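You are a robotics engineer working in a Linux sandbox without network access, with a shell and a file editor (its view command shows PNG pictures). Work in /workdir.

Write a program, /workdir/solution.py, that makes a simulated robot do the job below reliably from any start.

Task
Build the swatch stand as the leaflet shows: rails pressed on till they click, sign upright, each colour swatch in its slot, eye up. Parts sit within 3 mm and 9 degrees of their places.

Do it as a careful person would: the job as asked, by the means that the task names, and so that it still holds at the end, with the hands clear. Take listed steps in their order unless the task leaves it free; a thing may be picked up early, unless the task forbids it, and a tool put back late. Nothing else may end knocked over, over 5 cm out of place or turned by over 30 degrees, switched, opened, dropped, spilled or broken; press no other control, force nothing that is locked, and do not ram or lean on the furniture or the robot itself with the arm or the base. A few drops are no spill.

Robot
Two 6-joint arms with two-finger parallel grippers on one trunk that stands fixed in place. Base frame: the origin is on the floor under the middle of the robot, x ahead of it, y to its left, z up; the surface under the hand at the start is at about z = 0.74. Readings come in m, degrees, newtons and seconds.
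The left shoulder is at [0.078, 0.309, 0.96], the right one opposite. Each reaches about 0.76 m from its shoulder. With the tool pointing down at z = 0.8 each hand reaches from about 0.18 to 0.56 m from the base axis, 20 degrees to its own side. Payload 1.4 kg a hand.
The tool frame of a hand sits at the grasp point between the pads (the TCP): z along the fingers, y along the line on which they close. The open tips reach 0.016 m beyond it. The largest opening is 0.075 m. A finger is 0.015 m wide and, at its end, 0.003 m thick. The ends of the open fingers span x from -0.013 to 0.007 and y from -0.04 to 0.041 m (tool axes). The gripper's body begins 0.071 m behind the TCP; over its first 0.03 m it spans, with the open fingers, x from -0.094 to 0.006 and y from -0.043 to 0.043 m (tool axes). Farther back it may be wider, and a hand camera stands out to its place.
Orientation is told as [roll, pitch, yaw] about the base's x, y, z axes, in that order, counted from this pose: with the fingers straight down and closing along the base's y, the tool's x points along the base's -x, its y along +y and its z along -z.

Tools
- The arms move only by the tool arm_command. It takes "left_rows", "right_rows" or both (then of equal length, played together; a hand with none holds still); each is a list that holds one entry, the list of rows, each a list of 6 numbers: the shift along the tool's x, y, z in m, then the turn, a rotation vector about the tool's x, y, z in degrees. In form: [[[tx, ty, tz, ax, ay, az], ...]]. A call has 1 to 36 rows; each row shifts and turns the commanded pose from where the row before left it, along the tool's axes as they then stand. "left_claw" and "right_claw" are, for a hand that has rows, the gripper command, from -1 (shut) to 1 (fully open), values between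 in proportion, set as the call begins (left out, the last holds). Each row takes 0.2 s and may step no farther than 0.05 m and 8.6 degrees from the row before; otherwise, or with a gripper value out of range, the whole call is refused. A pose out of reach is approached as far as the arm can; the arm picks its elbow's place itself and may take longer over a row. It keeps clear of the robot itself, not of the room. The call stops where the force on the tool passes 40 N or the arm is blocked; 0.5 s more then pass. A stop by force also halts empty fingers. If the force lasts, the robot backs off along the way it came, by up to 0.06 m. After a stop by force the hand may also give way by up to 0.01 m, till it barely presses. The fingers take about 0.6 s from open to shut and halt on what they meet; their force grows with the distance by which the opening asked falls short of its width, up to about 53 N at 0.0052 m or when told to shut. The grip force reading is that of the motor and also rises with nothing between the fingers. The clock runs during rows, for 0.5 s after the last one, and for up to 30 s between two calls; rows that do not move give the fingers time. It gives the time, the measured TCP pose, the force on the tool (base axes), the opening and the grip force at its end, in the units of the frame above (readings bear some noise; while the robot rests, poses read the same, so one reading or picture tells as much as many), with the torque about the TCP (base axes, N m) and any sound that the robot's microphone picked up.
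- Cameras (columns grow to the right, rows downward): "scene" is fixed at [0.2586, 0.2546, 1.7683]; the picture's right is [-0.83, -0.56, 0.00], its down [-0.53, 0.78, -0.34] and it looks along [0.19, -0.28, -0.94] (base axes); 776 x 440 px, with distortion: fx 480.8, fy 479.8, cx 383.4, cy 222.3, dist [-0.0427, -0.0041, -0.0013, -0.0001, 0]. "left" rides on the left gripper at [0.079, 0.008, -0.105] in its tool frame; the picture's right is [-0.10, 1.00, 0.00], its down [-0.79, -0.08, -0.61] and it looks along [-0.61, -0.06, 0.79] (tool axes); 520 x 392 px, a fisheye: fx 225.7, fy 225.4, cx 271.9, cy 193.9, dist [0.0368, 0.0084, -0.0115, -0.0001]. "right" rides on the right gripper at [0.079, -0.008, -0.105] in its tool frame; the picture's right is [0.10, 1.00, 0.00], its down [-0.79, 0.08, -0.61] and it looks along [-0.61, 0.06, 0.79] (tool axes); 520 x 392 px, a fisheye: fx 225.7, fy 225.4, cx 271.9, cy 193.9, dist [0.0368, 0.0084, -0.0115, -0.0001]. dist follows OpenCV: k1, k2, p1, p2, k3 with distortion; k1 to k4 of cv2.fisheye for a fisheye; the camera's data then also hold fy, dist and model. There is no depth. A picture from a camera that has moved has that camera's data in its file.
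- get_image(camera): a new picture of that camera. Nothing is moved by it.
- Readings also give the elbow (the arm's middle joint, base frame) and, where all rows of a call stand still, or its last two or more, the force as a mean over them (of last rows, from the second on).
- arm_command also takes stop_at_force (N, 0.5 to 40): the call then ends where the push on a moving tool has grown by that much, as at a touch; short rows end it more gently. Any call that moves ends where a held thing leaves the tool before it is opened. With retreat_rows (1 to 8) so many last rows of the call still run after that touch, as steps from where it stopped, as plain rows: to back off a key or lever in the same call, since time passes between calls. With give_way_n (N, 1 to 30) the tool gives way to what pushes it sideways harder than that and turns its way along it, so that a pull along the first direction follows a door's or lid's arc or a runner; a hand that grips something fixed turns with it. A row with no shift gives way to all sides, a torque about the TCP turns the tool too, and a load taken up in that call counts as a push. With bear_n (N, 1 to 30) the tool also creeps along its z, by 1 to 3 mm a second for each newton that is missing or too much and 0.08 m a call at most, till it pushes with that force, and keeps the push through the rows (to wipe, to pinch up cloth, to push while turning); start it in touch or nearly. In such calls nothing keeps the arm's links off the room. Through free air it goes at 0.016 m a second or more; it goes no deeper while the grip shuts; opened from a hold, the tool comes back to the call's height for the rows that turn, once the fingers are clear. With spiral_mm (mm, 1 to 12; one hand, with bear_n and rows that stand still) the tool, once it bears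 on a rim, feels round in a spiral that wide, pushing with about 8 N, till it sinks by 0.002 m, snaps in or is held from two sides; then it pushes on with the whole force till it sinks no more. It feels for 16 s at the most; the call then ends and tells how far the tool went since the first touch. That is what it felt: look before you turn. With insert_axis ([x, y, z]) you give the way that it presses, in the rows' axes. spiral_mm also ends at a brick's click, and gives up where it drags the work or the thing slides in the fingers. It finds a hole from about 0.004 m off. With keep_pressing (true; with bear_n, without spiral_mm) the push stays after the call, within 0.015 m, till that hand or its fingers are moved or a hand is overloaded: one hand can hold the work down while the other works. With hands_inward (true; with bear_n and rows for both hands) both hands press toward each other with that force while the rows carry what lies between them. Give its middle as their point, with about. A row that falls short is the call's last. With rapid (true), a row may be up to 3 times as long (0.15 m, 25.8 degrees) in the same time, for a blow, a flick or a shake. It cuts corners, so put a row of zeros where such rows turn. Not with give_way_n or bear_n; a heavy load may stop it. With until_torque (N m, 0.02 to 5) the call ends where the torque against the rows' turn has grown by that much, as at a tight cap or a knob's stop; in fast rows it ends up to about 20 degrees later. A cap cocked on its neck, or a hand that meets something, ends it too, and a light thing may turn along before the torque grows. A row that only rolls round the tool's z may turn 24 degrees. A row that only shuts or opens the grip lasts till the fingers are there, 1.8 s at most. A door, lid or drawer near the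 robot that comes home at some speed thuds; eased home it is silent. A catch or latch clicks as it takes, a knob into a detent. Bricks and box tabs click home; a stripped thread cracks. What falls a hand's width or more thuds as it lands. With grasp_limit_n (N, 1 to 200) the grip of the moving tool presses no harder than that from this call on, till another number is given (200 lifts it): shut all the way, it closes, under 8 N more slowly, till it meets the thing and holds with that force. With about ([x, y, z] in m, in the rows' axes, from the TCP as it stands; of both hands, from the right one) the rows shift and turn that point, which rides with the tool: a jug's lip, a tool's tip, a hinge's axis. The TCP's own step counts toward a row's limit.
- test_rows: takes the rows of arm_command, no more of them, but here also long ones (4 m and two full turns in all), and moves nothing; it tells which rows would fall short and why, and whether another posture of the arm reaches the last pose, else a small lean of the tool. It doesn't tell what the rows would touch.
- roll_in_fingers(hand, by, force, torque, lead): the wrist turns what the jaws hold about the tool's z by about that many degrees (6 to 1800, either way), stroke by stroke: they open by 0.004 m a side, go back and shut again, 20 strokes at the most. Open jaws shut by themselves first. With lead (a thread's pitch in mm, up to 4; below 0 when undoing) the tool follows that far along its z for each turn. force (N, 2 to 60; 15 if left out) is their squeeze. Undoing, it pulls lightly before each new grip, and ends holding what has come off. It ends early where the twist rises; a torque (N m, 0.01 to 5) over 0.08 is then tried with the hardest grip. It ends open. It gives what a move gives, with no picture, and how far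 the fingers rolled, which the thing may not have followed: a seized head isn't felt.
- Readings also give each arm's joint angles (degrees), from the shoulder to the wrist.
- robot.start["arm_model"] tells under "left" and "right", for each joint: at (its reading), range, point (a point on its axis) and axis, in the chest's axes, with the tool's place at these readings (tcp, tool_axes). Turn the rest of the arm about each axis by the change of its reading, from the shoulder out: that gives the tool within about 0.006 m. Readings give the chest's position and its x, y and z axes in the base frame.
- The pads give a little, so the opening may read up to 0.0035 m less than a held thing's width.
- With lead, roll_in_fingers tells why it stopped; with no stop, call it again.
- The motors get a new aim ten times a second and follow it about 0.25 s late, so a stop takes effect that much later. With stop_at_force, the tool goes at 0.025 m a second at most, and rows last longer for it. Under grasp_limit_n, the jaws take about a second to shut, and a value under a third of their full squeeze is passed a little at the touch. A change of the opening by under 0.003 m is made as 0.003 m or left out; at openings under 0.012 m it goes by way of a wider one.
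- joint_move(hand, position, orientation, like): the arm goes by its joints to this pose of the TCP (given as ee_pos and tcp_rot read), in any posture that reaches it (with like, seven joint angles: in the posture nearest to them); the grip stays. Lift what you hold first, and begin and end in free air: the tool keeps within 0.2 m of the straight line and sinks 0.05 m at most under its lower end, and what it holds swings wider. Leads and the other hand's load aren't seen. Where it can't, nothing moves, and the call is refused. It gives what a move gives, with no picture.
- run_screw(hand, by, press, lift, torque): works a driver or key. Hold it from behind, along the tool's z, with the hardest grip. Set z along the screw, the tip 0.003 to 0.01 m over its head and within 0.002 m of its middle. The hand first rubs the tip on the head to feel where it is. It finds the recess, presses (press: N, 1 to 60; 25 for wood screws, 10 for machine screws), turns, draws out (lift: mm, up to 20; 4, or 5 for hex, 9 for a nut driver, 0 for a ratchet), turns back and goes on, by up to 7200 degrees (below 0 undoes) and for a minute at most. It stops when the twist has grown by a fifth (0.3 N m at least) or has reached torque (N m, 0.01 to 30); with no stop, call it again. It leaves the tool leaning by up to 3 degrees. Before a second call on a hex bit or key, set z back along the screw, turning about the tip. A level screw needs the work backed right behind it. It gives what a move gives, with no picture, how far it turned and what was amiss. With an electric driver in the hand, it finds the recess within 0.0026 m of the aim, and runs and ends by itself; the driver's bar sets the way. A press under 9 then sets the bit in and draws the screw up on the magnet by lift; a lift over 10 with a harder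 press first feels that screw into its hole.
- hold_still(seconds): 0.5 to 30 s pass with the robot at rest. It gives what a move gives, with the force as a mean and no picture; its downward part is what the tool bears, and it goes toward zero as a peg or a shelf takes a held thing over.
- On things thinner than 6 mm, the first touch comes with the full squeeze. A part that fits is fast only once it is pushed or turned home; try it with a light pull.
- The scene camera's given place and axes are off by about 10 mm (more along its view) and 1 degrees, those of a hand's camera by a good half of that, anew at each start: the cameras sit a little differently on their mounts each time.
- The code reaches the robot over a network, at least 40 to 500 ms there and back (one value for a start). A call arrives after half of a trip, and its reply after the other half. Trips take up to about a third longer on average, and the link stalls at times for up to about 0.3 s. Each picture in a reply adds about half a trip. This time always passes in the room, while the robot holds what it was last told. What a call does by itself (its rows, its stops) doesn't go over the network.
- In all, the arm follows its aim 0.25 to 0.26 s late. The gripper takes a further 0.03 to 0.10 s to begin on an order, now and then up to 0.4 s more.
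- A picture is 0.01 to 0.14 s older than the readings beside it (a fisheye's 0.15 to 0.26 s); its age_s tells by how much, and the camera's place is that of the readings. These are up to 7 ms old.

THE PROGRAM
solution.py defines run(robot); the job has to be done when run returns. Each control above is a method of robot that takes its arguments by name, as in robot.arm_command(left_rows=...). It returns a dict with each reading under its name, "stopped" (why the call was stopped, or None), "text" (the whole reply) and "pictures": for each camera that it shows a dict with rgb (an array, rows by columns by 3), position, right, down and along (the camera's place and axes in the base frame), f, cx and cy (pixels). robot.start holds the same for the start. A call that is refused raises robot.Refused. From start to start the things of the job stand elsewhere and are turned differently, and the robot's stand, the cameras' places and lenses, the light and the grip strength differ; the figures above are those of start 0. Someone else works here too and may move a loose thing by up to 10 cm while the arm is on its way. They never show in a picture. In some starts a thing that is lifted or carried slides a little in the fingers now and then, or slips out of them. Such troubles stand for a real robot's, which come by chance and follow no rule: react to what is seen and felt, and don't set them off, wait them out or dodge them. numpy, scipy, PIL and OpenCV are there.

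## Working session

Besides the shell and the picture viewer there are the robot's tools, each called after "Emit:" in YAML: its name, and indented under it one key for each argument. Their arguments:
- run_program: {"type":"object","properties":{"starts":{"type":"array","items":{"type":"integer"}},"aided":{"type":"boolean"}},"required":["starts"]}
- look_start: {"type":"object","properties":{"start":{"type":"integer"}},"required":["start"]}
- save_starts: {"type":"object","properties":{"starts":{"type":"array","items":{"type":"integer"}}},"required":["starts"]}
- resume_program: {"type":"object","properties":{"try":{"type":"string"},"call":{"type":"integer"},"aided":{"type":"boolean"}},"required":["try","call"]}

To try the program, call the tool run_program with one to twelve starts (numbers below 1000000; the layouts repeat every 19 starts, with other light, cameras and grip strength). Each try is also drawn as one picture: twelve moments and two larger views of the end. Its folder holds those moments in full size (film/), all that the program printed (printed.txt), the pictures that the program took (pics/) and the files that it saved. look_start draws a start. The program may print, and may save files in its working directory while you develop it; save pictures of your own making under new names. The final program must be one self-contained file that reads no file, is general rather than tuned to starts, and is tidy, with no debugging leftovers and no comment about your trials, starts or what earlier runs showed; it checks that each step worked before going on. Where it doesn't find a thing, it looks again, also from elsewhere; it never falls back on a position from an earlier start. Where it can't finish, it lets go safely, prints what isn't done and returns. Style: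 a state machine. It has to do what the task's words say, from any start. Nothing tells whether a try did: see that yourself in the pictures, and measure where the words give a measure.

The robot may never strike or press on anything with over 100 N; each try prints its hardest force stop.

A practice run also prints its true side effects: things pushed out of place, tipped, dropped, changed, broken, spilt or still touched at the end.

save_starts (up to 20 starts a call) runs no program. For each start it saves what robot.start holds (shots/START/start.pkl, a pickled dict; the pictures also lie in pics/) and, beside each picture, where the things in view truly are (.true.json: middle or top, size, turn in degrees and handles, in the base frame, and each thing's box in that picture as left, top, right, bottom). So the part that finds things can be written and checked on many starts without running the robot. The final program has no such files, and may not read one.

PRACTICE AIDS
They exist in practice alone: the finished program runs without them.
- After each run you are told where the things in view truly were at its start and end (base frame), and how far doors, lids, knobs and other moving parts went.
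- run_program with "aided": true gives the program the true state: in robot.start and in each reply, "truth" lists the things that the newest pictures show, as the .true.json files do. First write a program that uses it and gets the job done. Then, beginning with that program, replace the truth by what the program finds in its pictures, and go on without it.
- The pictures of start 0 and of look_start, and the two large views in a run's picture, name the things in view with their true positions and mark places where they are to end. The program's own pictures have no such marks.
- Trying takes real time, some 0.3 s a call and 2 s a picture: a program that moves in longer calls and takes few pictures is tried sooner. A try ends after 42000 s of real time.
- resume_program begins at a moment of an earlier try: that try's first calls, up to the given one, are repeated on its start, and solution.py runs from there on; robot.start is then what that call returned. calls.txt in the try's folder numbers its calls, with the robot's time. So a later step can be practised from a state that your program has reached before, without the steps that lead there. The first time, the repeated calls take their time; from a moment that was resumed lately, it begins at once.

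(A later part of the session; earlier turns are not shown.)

```bash
cd /workdir; cat src/a_base.py
```

```text
"""Builds the swatch stand: rails on the plinth, swatches in their slots, sign in the ridge.

Lengths are in mm and angles in degrees unless a name says otherwise. Both hand cameras feed one
Kalman filter that holds the poses of all parts and the errors of the arms; a state machine (Job)
picks, places and checks one part after the other.
"""
import re
from functools import cache
from itertools import product

import cv2
import numpy as np
from scipy.optimize import linear_sum_assignment
from scipy.spatial.transform import Rotation

# ---------------------------------------------------------------- geometry

UP = np.array([0.0, 0.0, 1.0])
TOOL_DOWN = np.diag([-1.0, 1.0, -1.0])
TABLE_Z = 740.0


def rx(angle):
    c, s = np.cos(np.radians(angle)), np.sin(np.radians(angle))
    return np.array([[1, 0, 0], [0, c, -s], [0, s, c]])


def ry(angle):
    c, s = np.cos(np.radians(angle)), np.sin(np.radians(angle))
    return np.array([[c, 0, s], [0, 1, 0], [-s, 0, c]])


def rz(angle):
    c, s = np.cos(np.radians(angle)), np.sin(np.radians(angle))
    return np.array([[c, -s, 0], [s, c, 0], [0, 0, 1]])


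def unit(vector):
    return vector / np.linalg.norm(vector)


def pose(position=(0, 0, 0), rotation=np.eye(3)):
    T = np.eye(4)
    T[:3, :3], T[:3, 3] = rotation, position
    return T


def inv(T):
    return pose(-T[:3, :3].T @ T[:3, 3], T[:3, :3].T)


def apply(T, points):
    return np.asarray(points, float) @ T[:3, :3].T + T[:3, 3]


def shifted(T, shift):
    return pose(T[:3, 3] + shift, T[:3, :3])


def nudged(T, step):
    """T shifted by step[:3] and turned about its own origin by step[3:] (rad), in its parent's axes."""
    return pose(T[:3, 3] + step[:3], Rotation.from_rotvec(step[3:]).as_matrix() @ T[:3, :3])


def difference(A, B):
    """The step for which nudged(A, step) is B."""
    return np.r_[B[:3, 3] - A[:3, 3], Rotation.from_matrix(B[:3, :3] @ A[:3, :3].T).as_rotvec()]


def distance(A, B):
    step = difference(A, B)
    return np.linalg.norm(step[:3]), np.degrees(np.linalg.norm(step[3:]))


def yaw_of(T):
    return np.degrees(np.arctan2(T[1, 0], T[0, 0]))


def wrap(angle, period=360):
    return (angle + period / 2) % period - period / 2


def tool_pose(position, yaw=0, lean=0, tilt=0):
    """A tool pointing down, leaning its tips away from its camera and tilted across the jaws."""
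    return pose(position, rz(yaw) @ rx(tilt) @ ry(-lean) @ TOOL_DOWN)


def spread(shift, turn):
    """Six standard deviations (mm, rad) from one or three values each in mm and degrees."""
    return np.r_[np.broadcast_to(shift, 3), np.radians(np.broadcast_to(turn, 3))]


def frame_twists(origin, axes):
    """World twists (velocity at the world origin, turn) of shifts along and turns about given axes."""
    return np.block([[axes, np.cross(origin, axes.T).T], [np.zeros((3, 3)), axes]])


# ---------------------------------------------------------------- estimation

class Belief:
    """Joint covariance of everything that is estimated; each owner keeps its own mean."""

    def __init__(self):
        self.cov = np.zeros((0, 0))
        self.owners = []

    def add(self, owner, sigma):
        start = len(self.cov)
        owner.block = np.arange(start, start + len(sigma))
        self.cov = np.pad(self.cov, (0, len(sigma)))
        self.owners.append(owner)
        self.loosen(owner.block, sigma)

    def loosen(self, block, sigma):
        self.cov[block, block] += np.square(sigma)

    def fade(self, block, keep, sigma):
        """Keeps only a share of what is known of a block and fills up with a fresh prior."""
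        keep = np.broadcast_to(keep, len(block))
        self.cov[block] *= keep[:, None]
        self.cov[:, block] *= keep
        self.loosen(block, sigma * np.sqrt(1 - keep ** 2))

    def shift(self, step):
        for owner in self.owners:
            if step[owner.block].any():
                owner.nudge(step[owner.block])

    def save(self):
        return self.cov.copy(), [(owner.parent, owner.mean) for owner in self.owners]

    def restore(self, saved):
        self.cov = saved[0].copy()
        for owner, (parent, mean) in zip(self.owners, saved[1]):
            owner.parent, owner.mean = parent, mean


class Frame:
    """An estimated pose (mean) in a parent frame; no parent means the robot's base."""

    def __init__(self, belief, parent=None, mean=np.eye(4), sigma=np.zeros(6)):
        self.belief, self.parent, self.mean = belief, parent, mean
        belief.add(self, sigma)

    @property
    def T(self):
        return self.parent.T @ self.mean if self.parent else self.mean

    def nudge(self, step):
        self.mean = nudged(self.mean, step)

    def put(self, parent, mean, sigma):
        self.parent, self.mean = parent, mean
        self.belief.fade(self.block, 0.0, sigma)

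    def loosen(self, sigma, pivot=None):
        """Allows for a motion by shifts and by turns about a pivot, both in the parent's axes."""
        lever = np.zeros(3) if pivot is None else pivot - self.mean[:3, 3]
        motions = frame_twists(lever, np.eye(3)) * sigma
        self.belief.cov[np.ix_(self.block, self.block)] += motions @ motions.T

    def twists(self):
        """World twist of this frame for each entry of the belief."""
        G = self.parent.twists() if self.parent else np.zeros((6, len(self.belief.cov)))
        G[:, self.block] = frame_twists(self.T[:3, 3], self.parent.T[:3, :3] if self.parent else np.eye(3))
        return G


class Pin:
    """A pose that is taken as exact relative to a frame."""

    def __init__(self, frame, T):
        self.frame, self.belief, self.twists, self.mean = frame, frame.belief, frame.twists, inv(frame.T) @ T

    @property
    def T(self):
        return self.frame.T @ self.mean


# ---------------------------------------------------------------- arms

UPPER_ARM, FOREARM, FOREARM_BEND, WRIST_LINK = 264.0, 252.24, 13.76, 74.0
WRIST_TO_TCP = np.array([44.0, 0.0, 166.3])
JOINT_LOW = np.array([-120, -88, 0, -88, -88, -118])
JOINT_HIGH = np.array([120, 118, 175, 88, 88, 118])
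OFFSET_SIGMA = np.radians([1.0, 1.0, 1.0, 2.0, 2.5, 2.5])
SAG = np.radians([0.0, 0.0, 1.6, 2.9, 1.7, 0.0])
SAG_SIGMA = np.radians([0.0, 1.0, 1.5, 3.0, 3.0, 2.0])
PLAY_SIGMA = np.radians([0.1, 0.08, 0.1, 0.2, 0.3, 0.3])
BACKLASH = np.array([0.1, 0, 0, 0, 0, 0.04])
STIFFNESS = np.array([80, 80, 80, 10, 10, 10])
FRICTION_LAG = np.array([0.25, 0.3, 0.25, 0.4, 0.4, 0.4])


def frame_room(T):
    """How far the hand's camera is in front of or above the robot's frame."""
    x, _, z = apply(T, (79, 0, -105))
    return max(x - 200, z - 870)


class Arm:
    """One arm: kinematics, latest readings, and the estimated difference between read and true joints.

    The difference (mean, rad) is a fixed offset, a sag under the hand's weight and a changing play;
    the slack of the gears comes on top of it.
    """

    def __init__(self, name, belief, start):
        self.name, self.belief = name, belief
        self.side = 1 if name == "left" else -1
        self.base = np.array([60.0, 300.0 * self.side, 960.0])
        self.mean = np.r_[np.zeros(6), SAG, np.zeros(6)]
        belief.add(self, np.r_[OFFSET_SIGMA, SAG_SIGMA, PLAY_SIGMA])
        self.parent = self.joints = self.held = self.grip_width = self.cached = None
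        self.slack = np.zeros(6)
        self.read(start)
        self.command, self.gain = self.reading, np.ones(3, np.float32)
        self.droop, self.friction, self.heading = np.zeros(6), FRICTION_LAG.copy(), np.zeros(6)
        self.mount = inv(self.reading) @ camera_pose(start["pictures"][name])
        self.camera = Frame(belief, self, self.mount, spread((6, 4, 8), 0.5))

    def read(self, reply):
        roll, pitch, yaw = reply[self.name + "_tcp_rot"]
        self.reading = pose(1000 * np.array(reply[self.name + "_ee_pos"]), rz(yaw) @ ry(pitch) @ rx(roll) @ TOOL_DOWN)
        self.opening = 1000 * reply[self.name + "_opening"]
        joints = self.inverse(self.reading)[0]
        if self.joints is not None:
            self.slack = np.clip(self.slack - (joints - self.joints), -BACKLASH, BACKLASH)
            self.forget_play(np.exp(-np.abs(joints - self.joints).mean() / 3 - np.abs(joints - self.joints) / 2))
        self.joints = joints

    def forget_play(self, keep):
        self.belief.fade(self.block[12:], keep, PLAY_SIGMA)
        self.mean = np.r_[self.mean[:12], self.mean[12:] * keep]

    def nudge(self, step):
        self.mean = self.mean + step

    def chain(self, q):
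        """TCP pose, and a point on and the direction of each joint axis."""
        plane = rz(q[0])
        shoulder = self.base + plane[:, 0] * 20
        elbow = shoulder + plane @ ry(q[1]) @ UP * UPPER_ARM
        fold = elbow + plane @ ry(q[1] + q[2] - FOREARM_BEND) @ UP * FOREARM
        link = plane @ ry(q[1] + q[2] + q[3] - 180)
        wrist = fold - link[:, 2] * WRIST_LINK
        hand = link @ rx(q[4]) @ rz(q[5])
        T = pose(wrist + hand @ TOOL_DOWN @ WRIST_TO_TCP, hand @ TOOL_DOWN)
        points = np.array([self.base, shoulder, elbow, fold, wrist, wrist])
        return T, points, np.array([UP, plane[:, 1], plane[:, 1], plane[:, 1], link[:, 0], hand[:, 2]])

    def inverse(self, T):
        """Joint angles for a TCP pose, and the room left to the nearest limit (mm of reach or degrees)."""
        wrist = T[:3, 3] - T[:3, :3] @ WRIST_TO_TCP - self.base
        azimuth = np.degrees(np.arctan2(wrist[1], wrist[0]))
        M = rz(-azimuth) @ T[:3, :3] @ TOOL_DOWN
        pitch = np.arctan2(M[0, 2], M[2, 2])
        out = np.hypot(*wrist[:2]) - 20 + WRIST_LINK * np.sin(pitch)
        high = wrist[2] + WRIST_LINK * np.cos(pitch)
        span = np.hypot(out, high)
        bend = np.arccos(np.clip((span ** 2 - UPPER_ARM ** 2 - FOREARM ** 2) / (2 * UPPER_ARM * FOREARM), -1, 1))
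        shoulder = np.arctan2(out, high) - np.arctan2(FOREARM * np.sin(bend), UPPER_ARM + FOREARM * np.cos(bend))
        elbow = bend + np.radians(FOREARM_BEND)
        q = np.r_[azimuth, np.degrees([shoulder, elbow, pitch + np.pi - shoulder - elbow,
                                       np.arcsin(np.clip(-M[1, 2], -1, 1)), np.arctan2(M[1, 0], M[1, 1])])]
        return q, min(UPPER_ARM + FOREARM - span, (q - JOINT_LOW).min(), (JOINT_HIGH - q).min())

    def levers(self, q):
        """Lever (m) of the hand's weight about each joint."""
        T, points, axes = self.chain(q)
        return (axes * np.cross(T[:3, 3] - 130 * T[:3, 2] - points, -UP)).sum(1) / 1000

    def error(self, q):
        return np.degrees(self.mean[:6] + self.mean[6:12] * self.levers(q) + self.mean[12:]) + self.slack

    @property
    def T(self):
        """Where the tool truly is."""
        if not self.cached or self.cached[0] is not self.joints or self.cached[1] is not self.mean:
            self.cached = self.joints, self.mean, self.chain(self.joints + self.error(self.joints))[0]
        return self.cached[2]

    def twists(self):
        _, points, axes = self.chain(self.joints + self.error(self.joints))
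        joint = np.vstack([np.cross(points, axes).T, axes.T])
        G = np.zeros((6, len(self.belief.cov)))
        G[:, self.block] = np.hstack([joint, joint * self.levers(self.joints), joint])
        return G

    def aim(self, T):
        """The joint readings at which the tool truly is at T."""
        q = self.inverse(T)[0]
        return q - self.error(q)

    def commanded(self, q):
        """The pose to command so that the joints come to these readings, the elbow kept a little bent."""
        q = q + self.droop
        q = q + max(0, FOREARM_BEND + 6 - q[2]) * np.array([0, -0.49, 1, -0.51, 0, 0])
        return self.chain(np.clip(q, JOINT_LOW, JOINT_HIGH))[0]

    def wind_up(self, force, point):
        """How far the joints have to be commanded beyond their place to exert a force (N) at a point."""
        _, points, axes = self.chain(self.joints + self.error(self.joints))
        return np.degrees((axes * np.cross(point - points, force)).sum(1) / 1000 / STIFFNESS)

    def learn_lag(self, travel):
        """Splits what the joints fell short of their command into a droop and a friction part."""
        surprise = self.inverse(self.command)[0] - self.joints - self.droop - self.heading * self.friction
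        surprise *= (travel * self.heading > 0.05) | (surprise * self.heading > 0)
        self.droop += 0.55 * surprise
        self.friction = np.clip(self.friction + 0.12 * surprise * self.heading, 0.1, 1.5)

    def room(self, T):
        """The least margin of a true tool pose to the joint limits, the reach and the robot's own frame."""
        q, room = self.inverse(T)
        if room < -10:
            return room
        read = self.chain(q - self.error(q))[0]
        return min(room, self.inverse(read)[1], frame_room(read))


# ---------------------------------------------------------------- parts

COLOURS = dict(
    table=(174, 155, 120), tray=(172, 165, 146), wood=(218, 184, 132), plinth=(80, 80, 82), bevel=(58, 58, 58),
    steel=(150, 150, 152), sign=(228, 228, 228), finger=(70, 70, 72),
    white=(230, 230, 230), grey=(150, 155, 160), brown=(150, 108, 80), black=(58, 57, 55),
    green=(70, 160, 95), teal=(55, 162, 160), blue=(70, 108, 205), purple=(130, 85, 185),
    red=(198, 65, 60), orange=(238, 125, 55), yellow=(232, 198, 55), pink=(225, 118, 165))
SIDE_LIGHT = np.array([0.63, 0.59, 0.54])
SIDE_LIGHTS = np.array([SIDE_LIGHT, (0.38, 0.35, 0.31), (0.95, 0.93, 0.9)])
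ROWS = dict(high=("white", "grey", "brown", "black"), middle=("green", "teal", "blue", "purple"),
            low=("red", "orange", "yellow", "pink"))
RAIL_HEIGHT = dict(low=16, middle=32, high=48)
RAIL_Y = dict(low=-62, middle=-14, high=34)
SLOT_X, SLOT_DEPTH, RIDGE_DEPTH, CHAMFER = (-60, -20, 20, 60), 10, 12, 1.5
SLAB, RAIL_Z, RIDGE_TOP, RIDGE_Y, TENON_X, TENON_TOP = 13, 13.4, 27, 78.5, 87, 22
CORNER = 8
TRAY_FLOOR, STRIP_TOP, SIGN_STRIP_X = 4, 16, 100
TRAY_PLACES = tuple(product((-85, -25), (-70, 0, 70)))


class Body(Frame):
    """A part made of convex pieces, with dark holes in top faces and the edges that cameras can follow.

    Its origin is the middle of its underside, x runs along it and z is up. Each piece lies between
    a low and a high bound along each of the normals, the first three of which are x, y and z.
    """

    def __init__(self, belief, name, slants=()):
        super().__init__(belief)
        self.name, self.kind, self.holder, self.seat = name, name, None, None
        self.normals = np.array([*np.eye(3), *slants])
        self.low, self.high = np.zeros((2, 0, len(self.normals)))
        self.colour, self.points, self.tangents = np.zeros((3, 0, 3))
        self.holes = np.zeros((0, 5))

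    def piece(self, corners, colour):
        bounds = np.array(corners) @ self.normals.T
        self.low, self.high = np.vstack([self.low, bounds.min(0)]), np.vstack([self.high, bounds.max(0)])
        self.colour = np.vstack([self.colour, COLOURS[colour]])

    def box(self, low, high, colour, edges="tvb"):
        """Adds a box with its top (t), vertical (v) and bottom (b) edges."""
< truncated lines 365-567 >
...:
        if sigma not in self.levels:
            self.levels[sigma] = cv2.GaussianBlur(self.levels[0], (0, 0), sigma)
        return self.levels[sigma]

    def project(self, points, T=None):
        T = self.camera.T if T is None else T
        local = (points - T[:3, 3]) @ T[:3, :3]
        radius = np.hypot(local[..., 0], local[..., 1]) + 1e-9
        angle = np.minimum(np.arctan2(radius, local[..., 2]), 1.5)
        return local[..., :2] * (angle * np.polyval(self.lens, angle ** 2) / radius)[..., None] * self.focal + self.centre

    def rays(self, pixels):
        plane = (pixels - self.centre) / self.focal
        angle = radius = np.linalg.norm(plane, axis=-1) + 1e-12
        for _ in range(4):
            angle = radius / np.polyval(self.lens, angle ** 2)
        return np.concatenate([plane * (np.sin(angle) / radius)[..., None], np.cos(angle)[..., None]], -1) @ self.camera.T[:3, :3].T

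    def finger(self, points, side):
        """Points of a finger, in the tool's axes, at the present opening."""
        return (points + (0, self.arm.opening / 2, 0)) * (1, side, 1)

    def clear_of_gripper(self):
        height, width = self.rgb.shape[:2]
        clear = np.zeros((height, width), np.uint8)
        cv2.circle(clear, (width // 2, height // 2), 245, 1, -1)
        front = self.project(np.array([[8, y, -56] for y in np.linspace(-75, 75, 9)]), self.camera.mean)
        cv2.fillPoly(clear, [np.vstack([front, (front[-1, 0], height), (front[0, 0], height)]).astype(np.int32)], 0)
        for side in (-1, 1):
            for outline in (np.vstack([FINGER_OUTER, FINGER_ROOT[:3]]), np.vstack([FINGER_ROOT[2:0:-1], FINGER_ROOT[3:], FINGER_INNER])):
                outline = np.linspace(outline, np.roll(outline, -1, 0), 5, axis=1).reshape(-1, 3)
                pixels = self.project(self.finger(outline, side), self.camera.mean)
                cv2.fillPoly(clear, [pixels.round().astype(np.int32)], 0)
        return cv2.erode(clear, np.ones((7, 7), np.uint8), borderValue=0).astype(bool)

    def hide(self, points):
        """Leaves out the part of the picture that something convex covers."""
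        hull = cv2.convexHull(self.project(points).round().astype(np.int32))
        cover = cv2.fillConvexPoly(np.zeros(self.clear.shape, np.uint8), hull, 1)
        self.clear &= ~cv2.dilate(cover, np.ones((5, 5), np.uint8)).astype(bool)

    def sees(self, pixels):
        at = np.clip(pixels + 0.5, 0, np.array(self.clear.shape[::-1]) - 1).astype(int)
        return self.clear[at[..., 1], at[..., 0]]


class Marks:
    """Points on visible edges, each with the steps of colour that are expected across it in different light."""

    def __init__(self, view, points, tangents, owners):
        self.view, self.points, self.owners = view, points, owners
        self.pixels = view.project(points)
        run = view.project(points + tangents) - self.pixels
        self.length = np.linalg.norm(run, axis=1) + 1e-9
        self.along = run / self.length[:, None]
        self.across = self.along[:, ::-1] * (1, -1)
        self.step = np.zeros((len(points), 1, 3), np.float32)

    def __len__(self):
        return len(self.points)

    def keep(self, which):
        for name in ("points", "owners", "pixels", "length", "along", "across", "step"):
            setattr(self, name, getattr(self, name)[which])
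        return self

    @classmethod
    def on_bodies(cls, view, bodies, scene, gap=2.5, lights=SIDE_LIGHTS):
        marks = cls(view, np.vstack([apply(b.T, b.points) for b in bodies]),
                    np.vstack([b.tangents @ b.T[:3, :3].T for b in bodies]),
                    np.concatenate([np.full(len(b.points), k) for k, b in enumerate(bodies)]))
        spaced = np.diff(np.floor(np.cumsum(np.minimum(marks.length / gap, 1)) + 1e-6), prepend=-1) > 0
        marks.keep(spaced & view.sees(marks.pixels) & (marks.length > 0.25))
        eye = view.camera.T[:3, 3]
        ranges = np.linalg.norm(marks.points - eye, axis=1)
        marks.keep(cast(scene, eye, (marks.points - eye) / ranges[:, None])[0] > ranges - 1.2)
        beside = marks.pixels[:, None] + np.array([-1.6, -0.25, 0.25, 1.6])[:, None] * marks.across[:, None]
        reach, *surface = cast(scene, eye, view.rays(beside.reshape(-1, 2)), view.tints)
        colours = np.stack([shaded(*surface, light) for light in lights], 1).reshape(-1, 4, len(lights), 3)
        steps = np.diff(np.minimum(colours, 255 * view.gain) @ OPPONENT.T, axis=1)
        sizes = np.linalg.norm(steps[:, :, 0], axis=2)
        marks.step = steps[:, 1].astype(np.float32)
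        outward = np.sign(reach[2::4] - reach[1::4])[:, None]
        for k, body in enumerate(bodies):
            own = marks.owners == k
            if body in view.tints and own.any():
                beyond = sample(view.blurred(1), marks.pixels[own] + 6 * outward[own] * marks.across[own])
                marks.step[own, 1:] = marks.step[own, :1]
                marks.step[own, 0] = outward[own] * (beyond - OPPONENT @ view.tints[body])
        return marks.keep((sizes[:, 1] > 14) & (sizes[:, 0] + sizes[:, 2] < 0.45 * sizes[:, 1]))

    @classmethod
    def on_fingers(cls, view):
        points, tangents = [], []
        for side, line in product((-1, 1), (FINGER_OUTER, FINGER_TIP, FINGER_INNER)):
            line = apply(view.arm.T, view.finger(line, side))
            for a, b in zip(line, line[1:]):
                points += [a + (b - a) * t for t in np.linspace(0.1, 0.9, 8)]
                tangents += [(b - a) * side / 8] * 8
        marks = cls(view, np.array(points), np.array(tangents), np.zeros(len(points), int))
        marks.step[:] = OPPONENT @ np.subtract(COLOURS["table"], COLOURS["finger"])
        return marks

    def match(self, change):
        """Part of a colour change that lies along each mark's step, and how well it fits (0 to 1)."""
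        sizes = np.linalg.norm(self.step, axis=2, keepdims=True) + 1e-6
        along = np.max([np.einsum("...c,...c->...", change, way) for way in (self.step / np.maximum(sizes, 14)).swapaxes(0, 1)], 0)
        strength = np.clip(along / (0.3 * sizes[:, 0, 0] + 8), -0.3, 1)
        return along, strength * along ** 2 / (np.einsum("...c,...c->...", change, change) + 1e-3)

    def agreement(self, pixels, blur=0):
        image, reach = self.view.blurred(blur), self.across * (1 + 0.8 * blur)
        return self.match(sample(image, pixels + reach) - sample(image, pixels - reach))[1]

    def score(self):
        return self.agreement(self.pixels).sum() / (len(self) + 3) if len(self) else 0.0

    def find(self, pixels, radius):
        """Offset across each mark to the best edge within the radius, and that edge's quality."""
        offsets = np.arange(-radius - 1.5, radius + 1.51, 0.5)
        line = pixels + offsets[:, None, None] * self.across
        profile = sum(sample(self.view.levels[0], line + t * self.along) for t in (-1, 0, 1)) / 3
        strength, quality = self.match(profile[4:] - profile[:-4])
        peak = (strength[1:-1] >= strength[:-2]) & (strength[1:-1] > strength[2:])
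        rank = np.maximum(quality[1:-1], 0) * peak * np.exp(-0.5 * (offsets[3:-3, None] / radius) ** 2)
        best, each = rank.argmax(0) + 1, np.arange(len(self))
        before, at, after = (strength[best + k, each] for k in (-1, 0, 1))
        fine = np.clip(0.25 * (before - after) / np.minimum(before - 2 * at + after, -1e-6), -0.5, 0.5)
        return offsets[2:-2][best] + fine, quality[best, each] * (rank.max(0) > 0)

    def flow(self, twists):
        """Image motion of each mark (n, 2, m) for m twists of its owner relative to the camera."""
        rate = np.stack([self.view.project(self.points + 0.01 * e) - self.pixels for e in np.eye(3)], -1) / 0.01
        twists = twists[self.owners]
        return rate @ (twists[:, :3] + np.cross(twists[:, 3:], self.points[:, :, None], axis=1))

    def solve(self, flow, step, spent, radii):
        """Robust least squares for a step in units of the prior, of which some is spent already."""
        slope = np.einsum("nc,ncm->nm", self.across, flow)
        for radius in radii:
            offset, quality = self.find(self.pixels + flow @ step, radius)
            wanted, noise = slope @ step + offset, max(radius / 4, EDGE_NOISE)
            for scale in (2 * noise, noise, noise):
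                weight = quality / (1 + ((wanted - slope @ step) / scale) ** 2)
                weight *= min(1, 25 / (weight.sum() + 1e-9)) / EDGE_NOISE ** 2
                information = slope.T @ (slope * weight[:, None]) + np.eye(len(step))
                step = np.linalg.solve(information, slope.T @ (weight * wanted) - spent)
        return step, information


def fit(view, frames, make_marks, need, close=False):
    """Updates the belief from the edges of some frames in a view, without a search if they are known
    to be close. Returns the agreement (0 to 1); below the needed one nothing is changed."""
    belief = view.camera.belief
    saved = belief.save()
    G = np.vstack([frame.twists() - view.camera.twists() for frame in frames])
    variance, axes = np.linalg.eigh(G @ belief.cov @ G.T)
    used = variance > 1e-10
    basis = belief.cov @ G.T @ axes[:, used] / np.sqrt(variance[used])
    twists = (G @ basis).reshape(len(frames), 6, -1)
    spent = np.zeros(used.sum())
    for radii in ((6, 4, 3, 2), (3, 2, 1.5), (1.5, 1.5))[2 * close:]:
        marks = make_marks()
        if len(marks) < 8:
            belief.restore(saved)
            return 0.0
        flow = marks.flow(twists)
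        step = np.zeros(len(spent)) if close or spent.any() else search(marks, flow, radii)
        step, information = marks.solve(flow, step, spent, radii[-3:])
        belief.shift(basis @ step)
        spent = spent + step
    score = make_marks().score()
    if score < need:
        belief.restore(saved)
    else:
        belief.cov -= basis @ (np.eye(len(spent)) - np.linalg.inv(information)) @ basis.T
    return score


def search(marks, flow, radii):
    """The best starting step among random draws from the prior."""
    none = np.zeros(flow.shape[2])
    blur = np.sqrt(np.mean(np.sum(flow ** 2, (1, 2))))
    if blur < 1.2:
        return none
    random = np.random.default_rng(0)
    few = random.permutation(len(marks))[:200]
    some = Marks.__new__(Marks)
    some.__dict__.update(marks.__dict__)
    some.keep(few)
    draws = np.vstack([none, 1.2 * random.normal(size=(int(min(2500, 60 * blur ** 2)), len(none)))])
    scores = some.agreement(some.pixels + (flow[few] @ draws.T).transpose(2, 0, 1), 2).mean(1)
    steps = [some.solve(flow[few], draws[k], none, radii)[0] for k in np.argsort(-scores)[:8]]
    return max(steps, key=lambda step: marks.agreement(marks.pixels + flow @ step).mean() - 0.002 * step @ step)


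def family(holder, scene):
    """A body and everything that sits in it."""
    return [holder] + [part for body in scene if body.parent is holder for part in family(body, scene)]


def no_bonus(view, T, shifts):
    return 0.0


def scan(view, bodies, scene, poses, shifts, blur, bonus=no_bonus):
    """Tries the first body, with what sits in it, at each pose with each shift. Returns placings, best first."""
    tried, body = [], bodies[0]
    before, body.parent = (body.parent, body.mean), None
    for body.mean in poses:
        marks = Marks.on_bodies(view, bodies, list(dict.fromkeys(scene + bodies)), gap=5, lights=[SIDE_LIGHT])
        if len(marks) < 8:
            continue
        marks.keep(np.unique(np.linspace(0, len(marks) - 1, 70).astype(int)))
        pixels = view.project(marks.points + shifts[:, None])
        seen = view.sees(pixels)
        scores = 2 * (marks.agreement(pixels, blur) * seen).sum(1) / (seen.sum(1) + len(marks)) + bonus(view, body.T, shifts)
        tried += [(scores[k], shifted(body.T, shifts[k])) for k in np.argsort(-scores)[:12]]
    body.parent, body.mean = before
    return [T for _, T in sorted(tried, key=lambda item: -item[0])[:150]]


def distinct(poses, count):
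    kept = []
    for T in poses:
        if len(kept) < count and not any(np.all(np.less(distance(T, other), (8, 6))) for other in kept):
            kept.append(T)
    return kept


def choose(views, body, scene, guesses, sigma, need, bonus=no_bonus):
    """Fits a body to the views from each guess and leaves it at the best result. Returns its score, or 0."""
    belief, bodies, scene = body.belief, family(body, scene), list(dict.fromkeys(scene + [body]))
    start, best, result = belief.save(), need, None
    for T in distinct(guesses, len(guesses)):
        body.put(None, T, sigma)
        for view in views:
            fit(view, bodies, lambda: Marks.on_bodies(view, bodies, scene), 0.1)
        marks = [Marks.on_bodies(view, bodies, scene) for view in views]
        score = sum(each.score() * len(each) for each in marks) / (sum(map(len, marks)) + 10)
        score += np.sum(bonus(views[0], body.T, np.zeros((1, 3))))
        if score > best:
            best, result = score, belief.save()
        belief.restore(start)
    if not result:
        return 0.0
    belief.restore((start[0], result[1]))
    body.put(None, body.T, sigma * (6, 6, 1, 1, 1, 3))
    for view in views:
        fit(view, bodies, lambda: Marks.on_bodies(view, bodies, scene), 0.1, close=True)
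    return best


def hunt(views, body, scene, poses, shifts, need, blur=2, tries=8, bonus=no_bonus):
    """Searches views for a body that rests on something level."""
    guesses = [T for view in views for T in distinct(scan(view, [body], scene, poses, shifts, blur, bonus), tries)]
    return choose(views, body, scene, guesses, ON_LEVEL, need, bonus)


def swatch_contrast(view, T, shifts):
    """How far the places for swatches in a tray stand out from the gaps beside them (0 to 0.5)."""
    spots = apply(T, [[(x, y + side, 36) for side in (0, -33, 33)] for x, y in TRAY_PLACES])
    colours = sample(view.blurred(2), view.project(spots + shifts[:, None, None]))
    contrast = np.linalg.norm(colours[:, :, 1:] - colours[:, :, :1], axis=3).min(2)
    return 0.5 * np.minimum(contrast / 70, 1).mean(1)


def upper_colour(view, swatch):
    spots = apply(swatch.T, [(x, 0, z) for x in range(-9, 10, 3) for z in range(26, 45, 3)])
    return np.median(sample(view.rgb, view.project(spots)), 0) * view.gain


def name_colours(colours, names):
    """Gives each measured colour a different one of the names."""
    def features(rgb):
        return np.log(np.asarray(rgb, float) + 15) @ OPPONENT.T
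    lit = [COLOURS[name] * SIDE_LIGHT * 1.05 for name in names]
    cost = np.linalg.norm(features(colours)[:, None] - features(lit), axis=2)
    return [names[k] for k in linear_sum_assignment(cost ** 2)[1]]


def grid(half_x, half_y, step_x, step_y, rotation=np.eye(3)):
    xs, ys = (step * np.arange(-(half // step), half // step + 1) for half, step in ((half_x, step_x), (half_y, step_y)))
    return np.array([(x, y, 0) for x in xs for y in ys]) @ rotation.T
```

```bash
cd /workdir; cat src/b_rig.py
```

```text
from a_base import *

# ---------------------------------------------------------------- moving and looking

TIPS = np.array([3.0, 0.0, 14.0])
STILL = [0.0] * 6
DRAG = 0.15


class Trouble(Exception):
    """A step did not come out as it should; a thing may be lost and have to be found anew."""

    def __init__(self, message, lost=None):
        super().__init__(message)
        self.lost = lost


def between(A, B, step, turn):
    """Poses on the straight way from A to B, the last one being B."""
    shift, angle = distance(A, B)
    count = int(max(1, np.ceil(shift / step), np.ceil(angle / turn)))
    return [nudged(A, difference(A, B) * k / count) for k in range(1, count + 1)]


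def row_between(A, B):
    step = inv(A) @ B
    return [*map(float, step[:3, 3] / 1000), *map(float, Rotation.from_matrix(step[:3, :3]).as_rotvec(degrees=True))]


def tips_at(position, yaw=0, lean=0, tilt=0):
    """The tool pose that puts the middle of the fingertips at a place."""
    return tool_pose(position, yaw, lean, tilt) @ pose(-TIPS)


def looking_at(target, yaw, lean=25, reach=200):
    """The tool pose whose camera sees a place well clear of the fingers."""
    return tool_pose(target, yaw, lean) @ pose((0.31 * reach - 79, 0, 105 - 0.95 * reach))


def watching(target, side):
    """The tool pose whose camera sees a place from one side, out of the other hand's way."""
    return tool_pose(target + (-80, 205 * side, 85), -25 * side, 25) @ pose((-79, 0, 105))


@cache
def gripper_points(opening):
    """Points on the fingers, the gripper's body and its camera, in the tool's axes."""
    points = []
    for z in np.r_[15, 12:-61:-4]:
        rear, front = np.interp(-z, (-15, 24, 60), (-1.5, -38, -72)), np.interp(-z, (-15, -12), (3, 7.4))
        thick = np.interp(-z, (-15, 14, 52, 60), (2.5, 7.6, 23.4, 26))
        points += [(x, side * (opening / 2 + y), z) for x in np.linspace(rear, front, int((front - rear) / 4) + 2)
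                   for y in (0, thick) for side in (-1, 1)]
    points += product(np.linspace(-94, 7, 9), np.linspace(-45, 45, 9), (-66,))
    points += product(np.linspace(55, 100, 4), (-25, 0, 25), (-85,))
    return np.array(points)


def clearance(points, bodies):
    """Least distance from the points to the table and to the boxes of the bodies (below 0: inside)."""
    least = points[:, 2].min() - TABLE_Z
    for body in bodies:
        local = apply(inv(body.T), points)
        near = (np.maximum(body.low.min(0)[:3] - local, local - body.high.max(0)[:3]) < 25).all(1)
        if near.any():
            out = body.outside(points[near])
            least = min(least, (np.linalg.norm(np.maximum(out, 0), axis=2) + np.minimum(out.max(2), 0)).min())
    return least


class Rig:
    """The robot's two arms and cameras, and the things that have been found so far."""

    def __init__(self, robot):
        self.robot, self.belief, self.scene, self.unseen = robot, Belief(), [], []
        self.arms = [Arm(name, self.belief, robot.start) for name in ("left", "right")]
        self.ground = Frame(self.belief)
        self.reply, self.clicks = robot.start, 0

    def other(self, arm):
        return self.arms[1 - self.arms.index(arm)]

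    def play(self, arm, commands, opening=None, rest=3, **options):
        """Runs an arm through commanded poses. Returns whether it got to the last one."""
        if opening is not None:
            options[arm.name + "_claw"] = float(np.clip(opening / 37.5 - 1, -1, 1))
        poses = [arm.command]
        for T in commands:
            poses += between(poses[-1], T, 48, 8.4)
        poses += [poses[-1]] * rest
        for first in range(0, len(poses) - 1, 36):
            some = poses[first:first + 37]
            rows = [STILL if A is B else row_between(A, B) for A, B in zip(some, some[1:])]
            self.reply = self.robot.arm_command(**{arm.name + "_rows": [rows]}, **options)
            arrived = self.take_reply(arm, some)
            if not arrived:
                break
        if arm.held and opening is None and arm.opening < arm.grip_width / 2:
            part, arm.held = arm.held, None
            part.put(None, part.T, np.zeros(6))
            raise Trouble(f"the {part.name} slipped out of the fingers", part)
        return arrived

    def take_reply(self, arm, poses):
        """Notes the readings, any click, and the pose that the arm is now commanded to."""
        for each in self.arms:
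            each.read(self.reply)
        self.clicks += bool(re.search("heard:.*(snap|click)", self.reply["text"]))
        short = re.search(r"out of reach.*?row (\d+).*?short by ([\d.]+) m and ([\d.]+)", self.reply["text"])
        if self.reply["stopped"]:
            arm.command, arm.heading = arm.reading, np.zeros(6)
        elif short:
            A, B = poses[int(short[1]) - 1], poses[int(short[1])]
            shift, angle = distance(A, B)
            missing = (1000 * float(short[2]) + 5 * float(short[3])) / (shift + 5 * angle + 1e-6)
            arm.command = nudged(A, difference(A, B) * max(0, 1 - missing))
        else:
            arm.command = poses[-1]
        return not (self.reply["stopped"] or short)

    def move(self, arm, *targets, pace=30, free=True, load=0, **options):
        """Takes the true tool through the targets on straight lines, leading each joint by its friction.
        With a load (N), the held part bears down and is dragged along."""
        poses, commands, start = [arm.T], [], arm.joints
        for T in targets:
            poses += between(poses[-1], T, pace, pace / 5)
        joints = start
        for before, T in zip(poses, poses[1:]):
            goal = arm.aim(T)
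            arm.heading = np.where(np.abs(goal - joints) > 0.04, np.sign(goal - joints), arm.heading)
            lead = arm.heading * (arm.friction + BACKLASH) + arm.slack
            if load:
                lead += arm.wind_up(load * (DRAG * unit((T - before)[:3, 3] + 1e-9) - UP), arm.held.T[:3, 3])
            commands.append(arm.commanded(goal + lead))
            start, joints = joints, goal
        arrived = self.play(arm, commands, **options)
        if arrived and free and not load:
            arm.learn_lag(arm.joints - start)
        return arrived

    def push(self, arm, forces):
        """Presses the fingertips straight down with each force (N) in turn."""
        commands = [arm.commanded(arm.joints + arm.wind_up(-force * UP, apply(arm.T, TIPS))) for force in forces]
        self.play(arm, [shifted(T, (max(0, 2 - frame_room(T)), 0, 0)) for T in commands])
        arm.heading = np.zeros(6)

    def outline(self, arm, opening):
        """Points on a gripper and on what it holds, in the tool's axes."""
        load = [apply(arm.held.mean, arm.held.points[::6])] if arm.held else []
        return np.vstack([gripper_points(round(opening)), *load])

    def obstacles(self, arm):
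        return [body for body in self.scene + self.unseen if body is not arm.held]

    def travel(self, arm, goal, opening=None):
        """Goes to a pose by the joints, as far over and in front of the things on the table as needed."""
        points, things, plans = self.outline(arm, max(opening or 0, arm.opening)), self.obstacles(arm), []
        start = arm.T
        enough = min(20, *(clearance(apply(T, points), things) - 2 for T in (start, goal)))
        for rise, back in sorted(product((0, 30, 60, 100), (0, 50, 100, 160)), key=sum):
            top = max(start[2, 3], goal[2, 3]) + rise
            stops = [shifted(T, (-np.clip(T[0, 3] - 380, 0, back), 0, top - T[2, 3])) for T in (start, goal)] if rise + back else []
            if any(arm.room(T) < 1 for T in stops):
                continue
            joints = [arm.inverse(T)[0] for T in (start, *stops, goal)]
            way = [arm.chain(q)[0] for a, b in zip(joints, joints[1:])
                   for q in np.linspace(a, b, int(np.abs(b - a).max() / 4) + 2)[1:]][:-1] + [goal]
            plans.append((min(min(clearance(apply(T, points), things), 20 + frame_room(T)) for T in way), way))
            if plans[-1][0] >= enough:
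                break
        if not self.move(arm, *max(plans, key=lambda plan: plan[0])[1], pace=45, opening=opening):
            raise Trouble("the arm was stopped on its way")

    def within_reach(self, arm, T):
        """The pose, drawn back toward the shoulder as far as the arm's reach asks."""
        for _ in range(40):
            if arm.inverse(T)[1] >= 2 and arm.inverse(arm.chain(arm.aim(T))[0])[1] >= 2:
                break
            T = shifted(T, 4 * unit((arm.base - T[:3, 3]) * (1, 1, 0)))
        return T

    def settle(self, arm, T, within=1.0, tries=3):
        """Repeats a move until the readings are at its goal."""
        for _ in range(tries):
            shift, angle = distance(arm.T, T)
            if shift < within and angle < within / 2:
                return
            self.move(arm, T)

    def grip(self, arm, opening, **options):
        self.play(arm, [], opening, rest=1, **options)

    def look(self, arm):
        """A picture taken once the arm has come to rest."""
        for _ in range(3):
            picture = self.robot.get_image(camera=arm.name)["pictures"][arm.name]
            if distance(camera_pose(picture), arm.reading @ arm.mount)[0] < 2.5:
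                break
            self.play(arm, [])
        view, other = View(arm, picture, self.scene), self.other(arm)
        if np.linalg.norm((other.T - arm.T)[:3, 3]) < 300:
            points = gripper_points(round(other.opening))
            _, y, z = points.T
            for piece in (z < -55, (z > -61) & (y <= 0), (z > -61) & (y >= 0)):
                view.hide(apply(other.T, points[piece]))
        view.take_tints([body for body in self.scene if body.kind == "swatch"], self.scene)
        return view

    def see(self, view, *bodies, need=0.4):
        """Fits bodies to a view. Returns the agreement, or 0 if it is less than needed."""
        score = fit(view, bodies, lambda: Marks.on_bodies(view, bodies, self.scene), need)
        return score * (score >= need)

    def follow(self, view, bodies, sigmas, pivot=None):
        """Like see, but while the fit is poor allows for ever wider motions of the first body."""
        start, best, result = self.belief.save(), 0.0, None
        for sigma in sigmas:
            bodies[0].loosen(sigma, pivot)
            score = self.see(view, *bodies)
            if score > best + 0.06:
                best, result = score, self.belief.save()
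            self.belief.restore(start)
            if best > 0.72:
                break
        self.belief.restore(result or start)
        return best
```

```bash
cd /workdir; sed -n 360,570p src/a_base.py
```

```text
        self.low, self.high = np.vstack([self.low, bounds.min(0)]), np.vstack([self.high, bounds.max(0)])
        self.colour = np.vstack([self.colour, COLOURS[colour]])

    def box(self, low, high, colour, edges="tvb"):
        """Adds a box with its top (t), vertical (v) and bottom (b) edges."""
        self.piece([low, high], colour)
        corners = [(low[0], low[1]), (high[0], low[1]), (high[0], high[1]), (low[0], high[1])]
        for a, b in zip(corners, corners[1:] + corners[:1]):
            ends = dict(t=((*a, high[2]), (*b, high[2])), b=((*a, low[2]), (*b, low[2])),
                        v=((*a, low[2]), (*a, high[2])))
            for kind in edges:
                self.edge(*ends[kind])

    def outside(self, points):
        """How far each point lies outside each piece's box along x, y and z (below 0: between its faces)."""
        local = apply(inv(self.T), points)[:, None]
        return np.maximum(self.low[:, :3] - local, local - self.high[:, :3])

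    def hole(self, x, y, z, half_x, half_y):
        """Adds a hole with a chamfered mouth."""
        self.holes = np.vstack([self.holes, (x, y, z, half_x, half_y)])
        for rim in (0, CHAMFER):
            corners = [(x + i * (half_x + rim), y + j * (half_y + rim), z - CHAMFER + rim)
                       for i, j in ((-1, -1), (1, -1), (1, 1), (-1, 1))]
            for a, b in zip(corners, corners[1:] + corners[:1]):
                self.edge(a, b, trim=0.5 + rim)

    def edge(self, a, b, step=2.0, trim=1.5):
        run = np.subtract(b, a, dtype=float)
        length = np.linalg.norm(run)
        count = max(1, round((length - 2 * trim) / step))
        along = trim + (np.arange(count) + 0.5) / count * (length - 2 * trim)
        self.points = np.vstack([self.points, a + along[:, None] * run / length])
        self.tangents = np.vstack([self.tangents, np.tile(run * step / length, (count, 1))])


def make_plinth(belief):
    body = Body(belief, "plinth")
    body.box((-105, -92, 5), (105, 92, SLAB - 2), "bevel", "tb")
    body.box((-103, -90, 3), (103, 90, SLAB), "plinth", "t")
    body.box((-95, RIDGE_Y - 9, SLAB), (95, RIDGE_Y + 9, RIDGE_TOP), "plinth", "tv")
    body.hole(0, RIDGE_Y, RIDGE_TOP, 85.4, 2.3)
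    for x, y in product((-TENON_X, TENON_X), RAIL_Y.values()):
        body.box((x - 5, y - 2, SLAB), (x + 5, y + 2, TENON_TOP - 0.6), "steel", "t")
    return body


def make_tray(belief):
    body = Body(belief, "tray")
    body.box((-127.5, -135, 0), (127.5, 135, TRAY_FLOOR), "tray", "")
    for a, b in (((-127.5, -135), (-127.5, 135)), ((-127.5, -135), (127.5, -135)), ((-127.5, 135), (127.5, 135))):
        body.edge((*a, 0), (*b, 0))
    for side in (-1, 1):
        body.box((126 * side - 1.5, -135, TRAY_FLOOR), (126 * side + 1.5, 135, 12), "tray", "tb" if side < 0 else "")
        body.box((-127.5, 133.5 * side - 1.5, TRAY_FLOOR), (127.5, 133.5 * side + 1.5, 12), "tray", "tb")
    for x in {x for x, _ in TRAY_PLACES}:
        body.box((x - 7, -105, TRAY_FLOOR), (x + 7, 105, STRIP_TOP), "tray")
    return body


def make_rail(belief, name):
    body = Body(belief, name + " rail")
    body.kind, body.height, body.width, body.depth = "rail", RAIL_HEIGHT[name], 22, TENON_TOP - RAIL_Z
    body.box((-99, -11, 0), (99, 11, body.height), "wood")
    for x in SLOT_X:
        body.hole(x, 0, body.height, 15.35, 2.3)
    for x in (-TENON_X, TENON_X):
        body.hole(x, 0, body.height, 5.9, 2.3)
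    return body


def make_swatch(belief):
    body = Body(belief, "swatch", [ry(angle) @ UP for angle in (-60, -30, 30, 60)])
    body.kind, body.height, body.width, body.depth = "swatch", 50, 4, SLOT_DEPTH
    half = [(15, 0)] + [(15 - CORNER, 50 - CORNER) + CORNER / ry(15)[0, 0] * ry(angle)[::2, 2] for angle in (75, 45, 15)]
    outline = half + [(-x, z) for x, z in half[::-1]]
    body.piece([(x, y, z) for x, z in outline for y in (-2, 2)], "grey")
    for (a, b), y in product(zip(outline, outline[1:] + outline[:1]), (-2, 2)):
        body.edge((a[0], y, a[1]), (b[0], y, b[1]), trim=0.06 * np.hypot(a[0] - b[0], a[1] - b[1]))
    return body


def make_sign(belief):
    body = Body(belief, "sign")
    body.kind, body.height, body.width, body.depth = "sign", 128, 4, RIDGE_DEPTH
    body.box((-85, -2, 0), (85, 2, 128), "sign")
    return body


def make_leaflet(belief):
    body = Body(belief, "leaflet")
    body.box((150, -215, 0), (330, 215, 300), "sign", "")
    return body


# ---------------------------------------------------------------- vision

OPPONENT = np.array([[1 / 3, 1 / 3, 1 / 3], [1.5, -1.5, 0], [0.9, 0.9, -1.8]], np.float32)
EDGE_NOISE = 0.35
ON_LEVEL = spread((5, 5, 0.3), (0.1, 0.1, 3))
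FACE_SPOTS = np.array(list(product((-9, -3, 3, 9), (0,), range(5, 46, 5))))
FINGER_OUTER = np.array([[7.2, 2.6, 13.6], [7.15, 5.35, -1], [7.25, 7.64, -14.2], [7.3, 15.9, -34], [7.3, 23.4, -52]])
FINGER_INNER = np.array([[-37.55, 1.58, -24], [-23.5, 0.5, -9], [-12.4, 0.05, 4], [-1.4, 0.17, 15]])
FINGER_TIP = np.array([[7.6, 0.9, 12.2], [7.4, 1.7, 12.85]])
FINGER_ROOT = np.array([[7.3, 27, -60], [7.3, 0, -60], [7.3, 0, 14], [-70, 4, -58]])


def camera_pose(picture):
    U, _, V = np.linalg.svd(np.array([picture["right"], picture["down"], picture["along"]]).T)
    return pose(1000 * np.array(picture["position"]), U @ V)


def sample(image, pixels):
    flat = pixels.reshape(-1, 2).astype(np.float32)
    grid = np.pad(flat, ((0, -len(flat) % 1024), (0, 0))).reshape(-1, 1024, 2)
    values = cv2.remap(image, grid, None, cv2.INTER_LINEAR, borderMode=cv2.BORDER_REPLICATE)
    return values.reshape(-1, 3)[:len(flat)].reshape(*pixels.shape[:-1], 3)


def cast(bodies, eye, rays, tints=()):
    """Range, colour and steepness (0 for a top face, 1 for a side) of what unit rays from the eye meet first.
    A body with a tint shows that colour all over."""
    reach = np.where(rays[:, 2] < -1e-3, (TABLE_Z - eye[2]) / np.minimum(rays[:, 2], -1e-3), 9e3)
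    colour, steep = np.tile(np.array(COLOURS["table"], float), (len(rays), 1)), np.zeros(len(rays))
    for body in bodies:
        T = body.T
        normals = T[:3, :3] @ body.normals.T
        start, way = (eye - T[:3, 3]) @ normals, rays @ normals
        way[np.abs(way) < 1e-9] = 1e-9
        a, b = (body.low.min(0) - start) / way, (body.high.max(0) - start) / way
        leave = np.maximum(a, b).min(1)
        near = np.nonzero((np.minimum(a, b).max(1) < np.minimum(leave, reach)) & (leave > 0))[0]
        if not len(near):
            continue
        a, b = (body.low - start) / way[near, None], (body.high - start) / way[near, None]
        walls = np.minimum(a, b)
        enter = walls.max(2)
        enter[(enter > np.maximum(a, b).min(2)) | (enter < 0)] = np.inf
        hit = np.nonzero(enter.min(1) < reach[near])[0]
        piece, near = enter[hit].argmin(1), near[hit]
        face, reach[near] = walls[hit, piece].argmax(1), enter[hit, piece]
        colour[near], steep[near] = body.colour[piece], np.minimum(1 + np.sign(way[near, face]) * normals[2, face], 1.2)
        if body in tints:
            colour[near], steep[near] = tints[body], 0
        start, way = start[:3], way[:, :3]
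        off = (start + way[near] * reach[near, None])[:, None] - body.holes[:, :3]
        ray, hole = np.nonzero((np.abs(off[..., :2]) < body.holes[:, 3:] + CHAMFER).all(2) & (np.abs(off[..., 2]) < 1e-3))
        mouth = near[ray]
        deeper = CHAMFER / np.abs(way[mouth, 2])
        reach[mouth] += deeper
        colour[mouth[(np.abs(off[ray, hole, :2] + way[mouth, :2] * deeper[:, None]) < body.holes[hole, 3:]).all(1)]] *= 0.42
    return reach, colour, steep


def colour_gap(seen, own):
    """How unlike its own colour a surface looks, below 1 for what light and shade can do."""
    seen, own = (np.log(np.add(rgb, 20)) @ OPPONENT.T for rgb in (seen, own))
    return np.linalg.norm((seen - own - (-0.42, 0.07, 0.12)) / (0.75, 0.25, 0.3) / (1, *[1 + 1.5 * np.hypot(*own[1:])] * 2), axis=-1)


def shaded(colour, steep, side_light=SIDE_LIGHT):
    return colour * (1 + (side_light - 1) * steep[:, None])


class View:
    """A picture from a hand's fisheye camera, in brightness and two colour differences."""

    def __init__(self, arm, picture, scene):
        self.arm, self.camera = arm, arm.camera
        self.rgb = picture["rgb"].astype(np.float32)
        self.focal = np.array([picture["f"], picture["fy"]])
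        self.centre = np.array([picture["cx"], picture["cy"]])
        self.lens = np.r_[picture["dist"][3::-1], 1]
        self.clear = self.clear_of_gripper()
        self.gain = self.balance(scene)
        self.levels = {0: self.rgb * self.gain @ OPPONENT.T}
        self.tints = {}

    def balance(self, scene):
        """The gain for each colour channel that makes the picture as bright as the models."""
        pixels = np.mgrid[80:450:10, 20:230:10].reshape(2, -1).T
        reach, *surface = cast(scene, self.camera.T[:3, 3], self.rays(pixels))
        expected, actual = shaded(*surface), sample(self.rgb, pixels) + 1
        ratio = (expected / actual)[self.sees(pixels) & (reach < 450) & (expected.min(1) > 90) & (actual.min(1) > 60)]
        if len(ratio) < 30:
            return self.arm.gain
        self.arm.gain = np.median(ratio, 0).astype(np.float32)
        return self.arm.gain

    def face_colour(self, swatch, scene):
        """The colour of a swatch's face, if enough of it shows."""
        eye, spots = self.camera.T[:3, 3], apply(swatch.T, FACE_SPOTS)
        ranges = np.linalg.norm(spots - eye, axis=1)
        rays, pixels = (spots - eye) / ranges[:, None], self.project(spots)
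        slant = np.abs(rays @ swatch.T[:3, 1])
        shows = self.sees(pixels) & (slant > ranges / 600) & (cast(scene, eye, rays)[0] > ranges - 3 / (slant + 1e-6))
        return np.median(sample(self.rgb, pixels[shows]), 0) * self.gain if shows.sum() >= 8 else None

    def take_tints(self, swatches, scene):
        """Notes how the swatches look in this light, where that suits their own colours."""
        for swatch in swatches:
            colour = self.face_colour(swatch, scene)
            if colour is not None and colour_gap(colour, swatch.colour[0]) < 1:
                self.tints[swatch] = colour
            else:
                self.tints.pop(swatch, None)

    def blurred(self, sigma):
        if sigma not in self.levels:
            self.levels[sigma] = cv2.GaussianBlur(self.levels[0], (0, 0), sigma)
        return self.levels[sigma]
```

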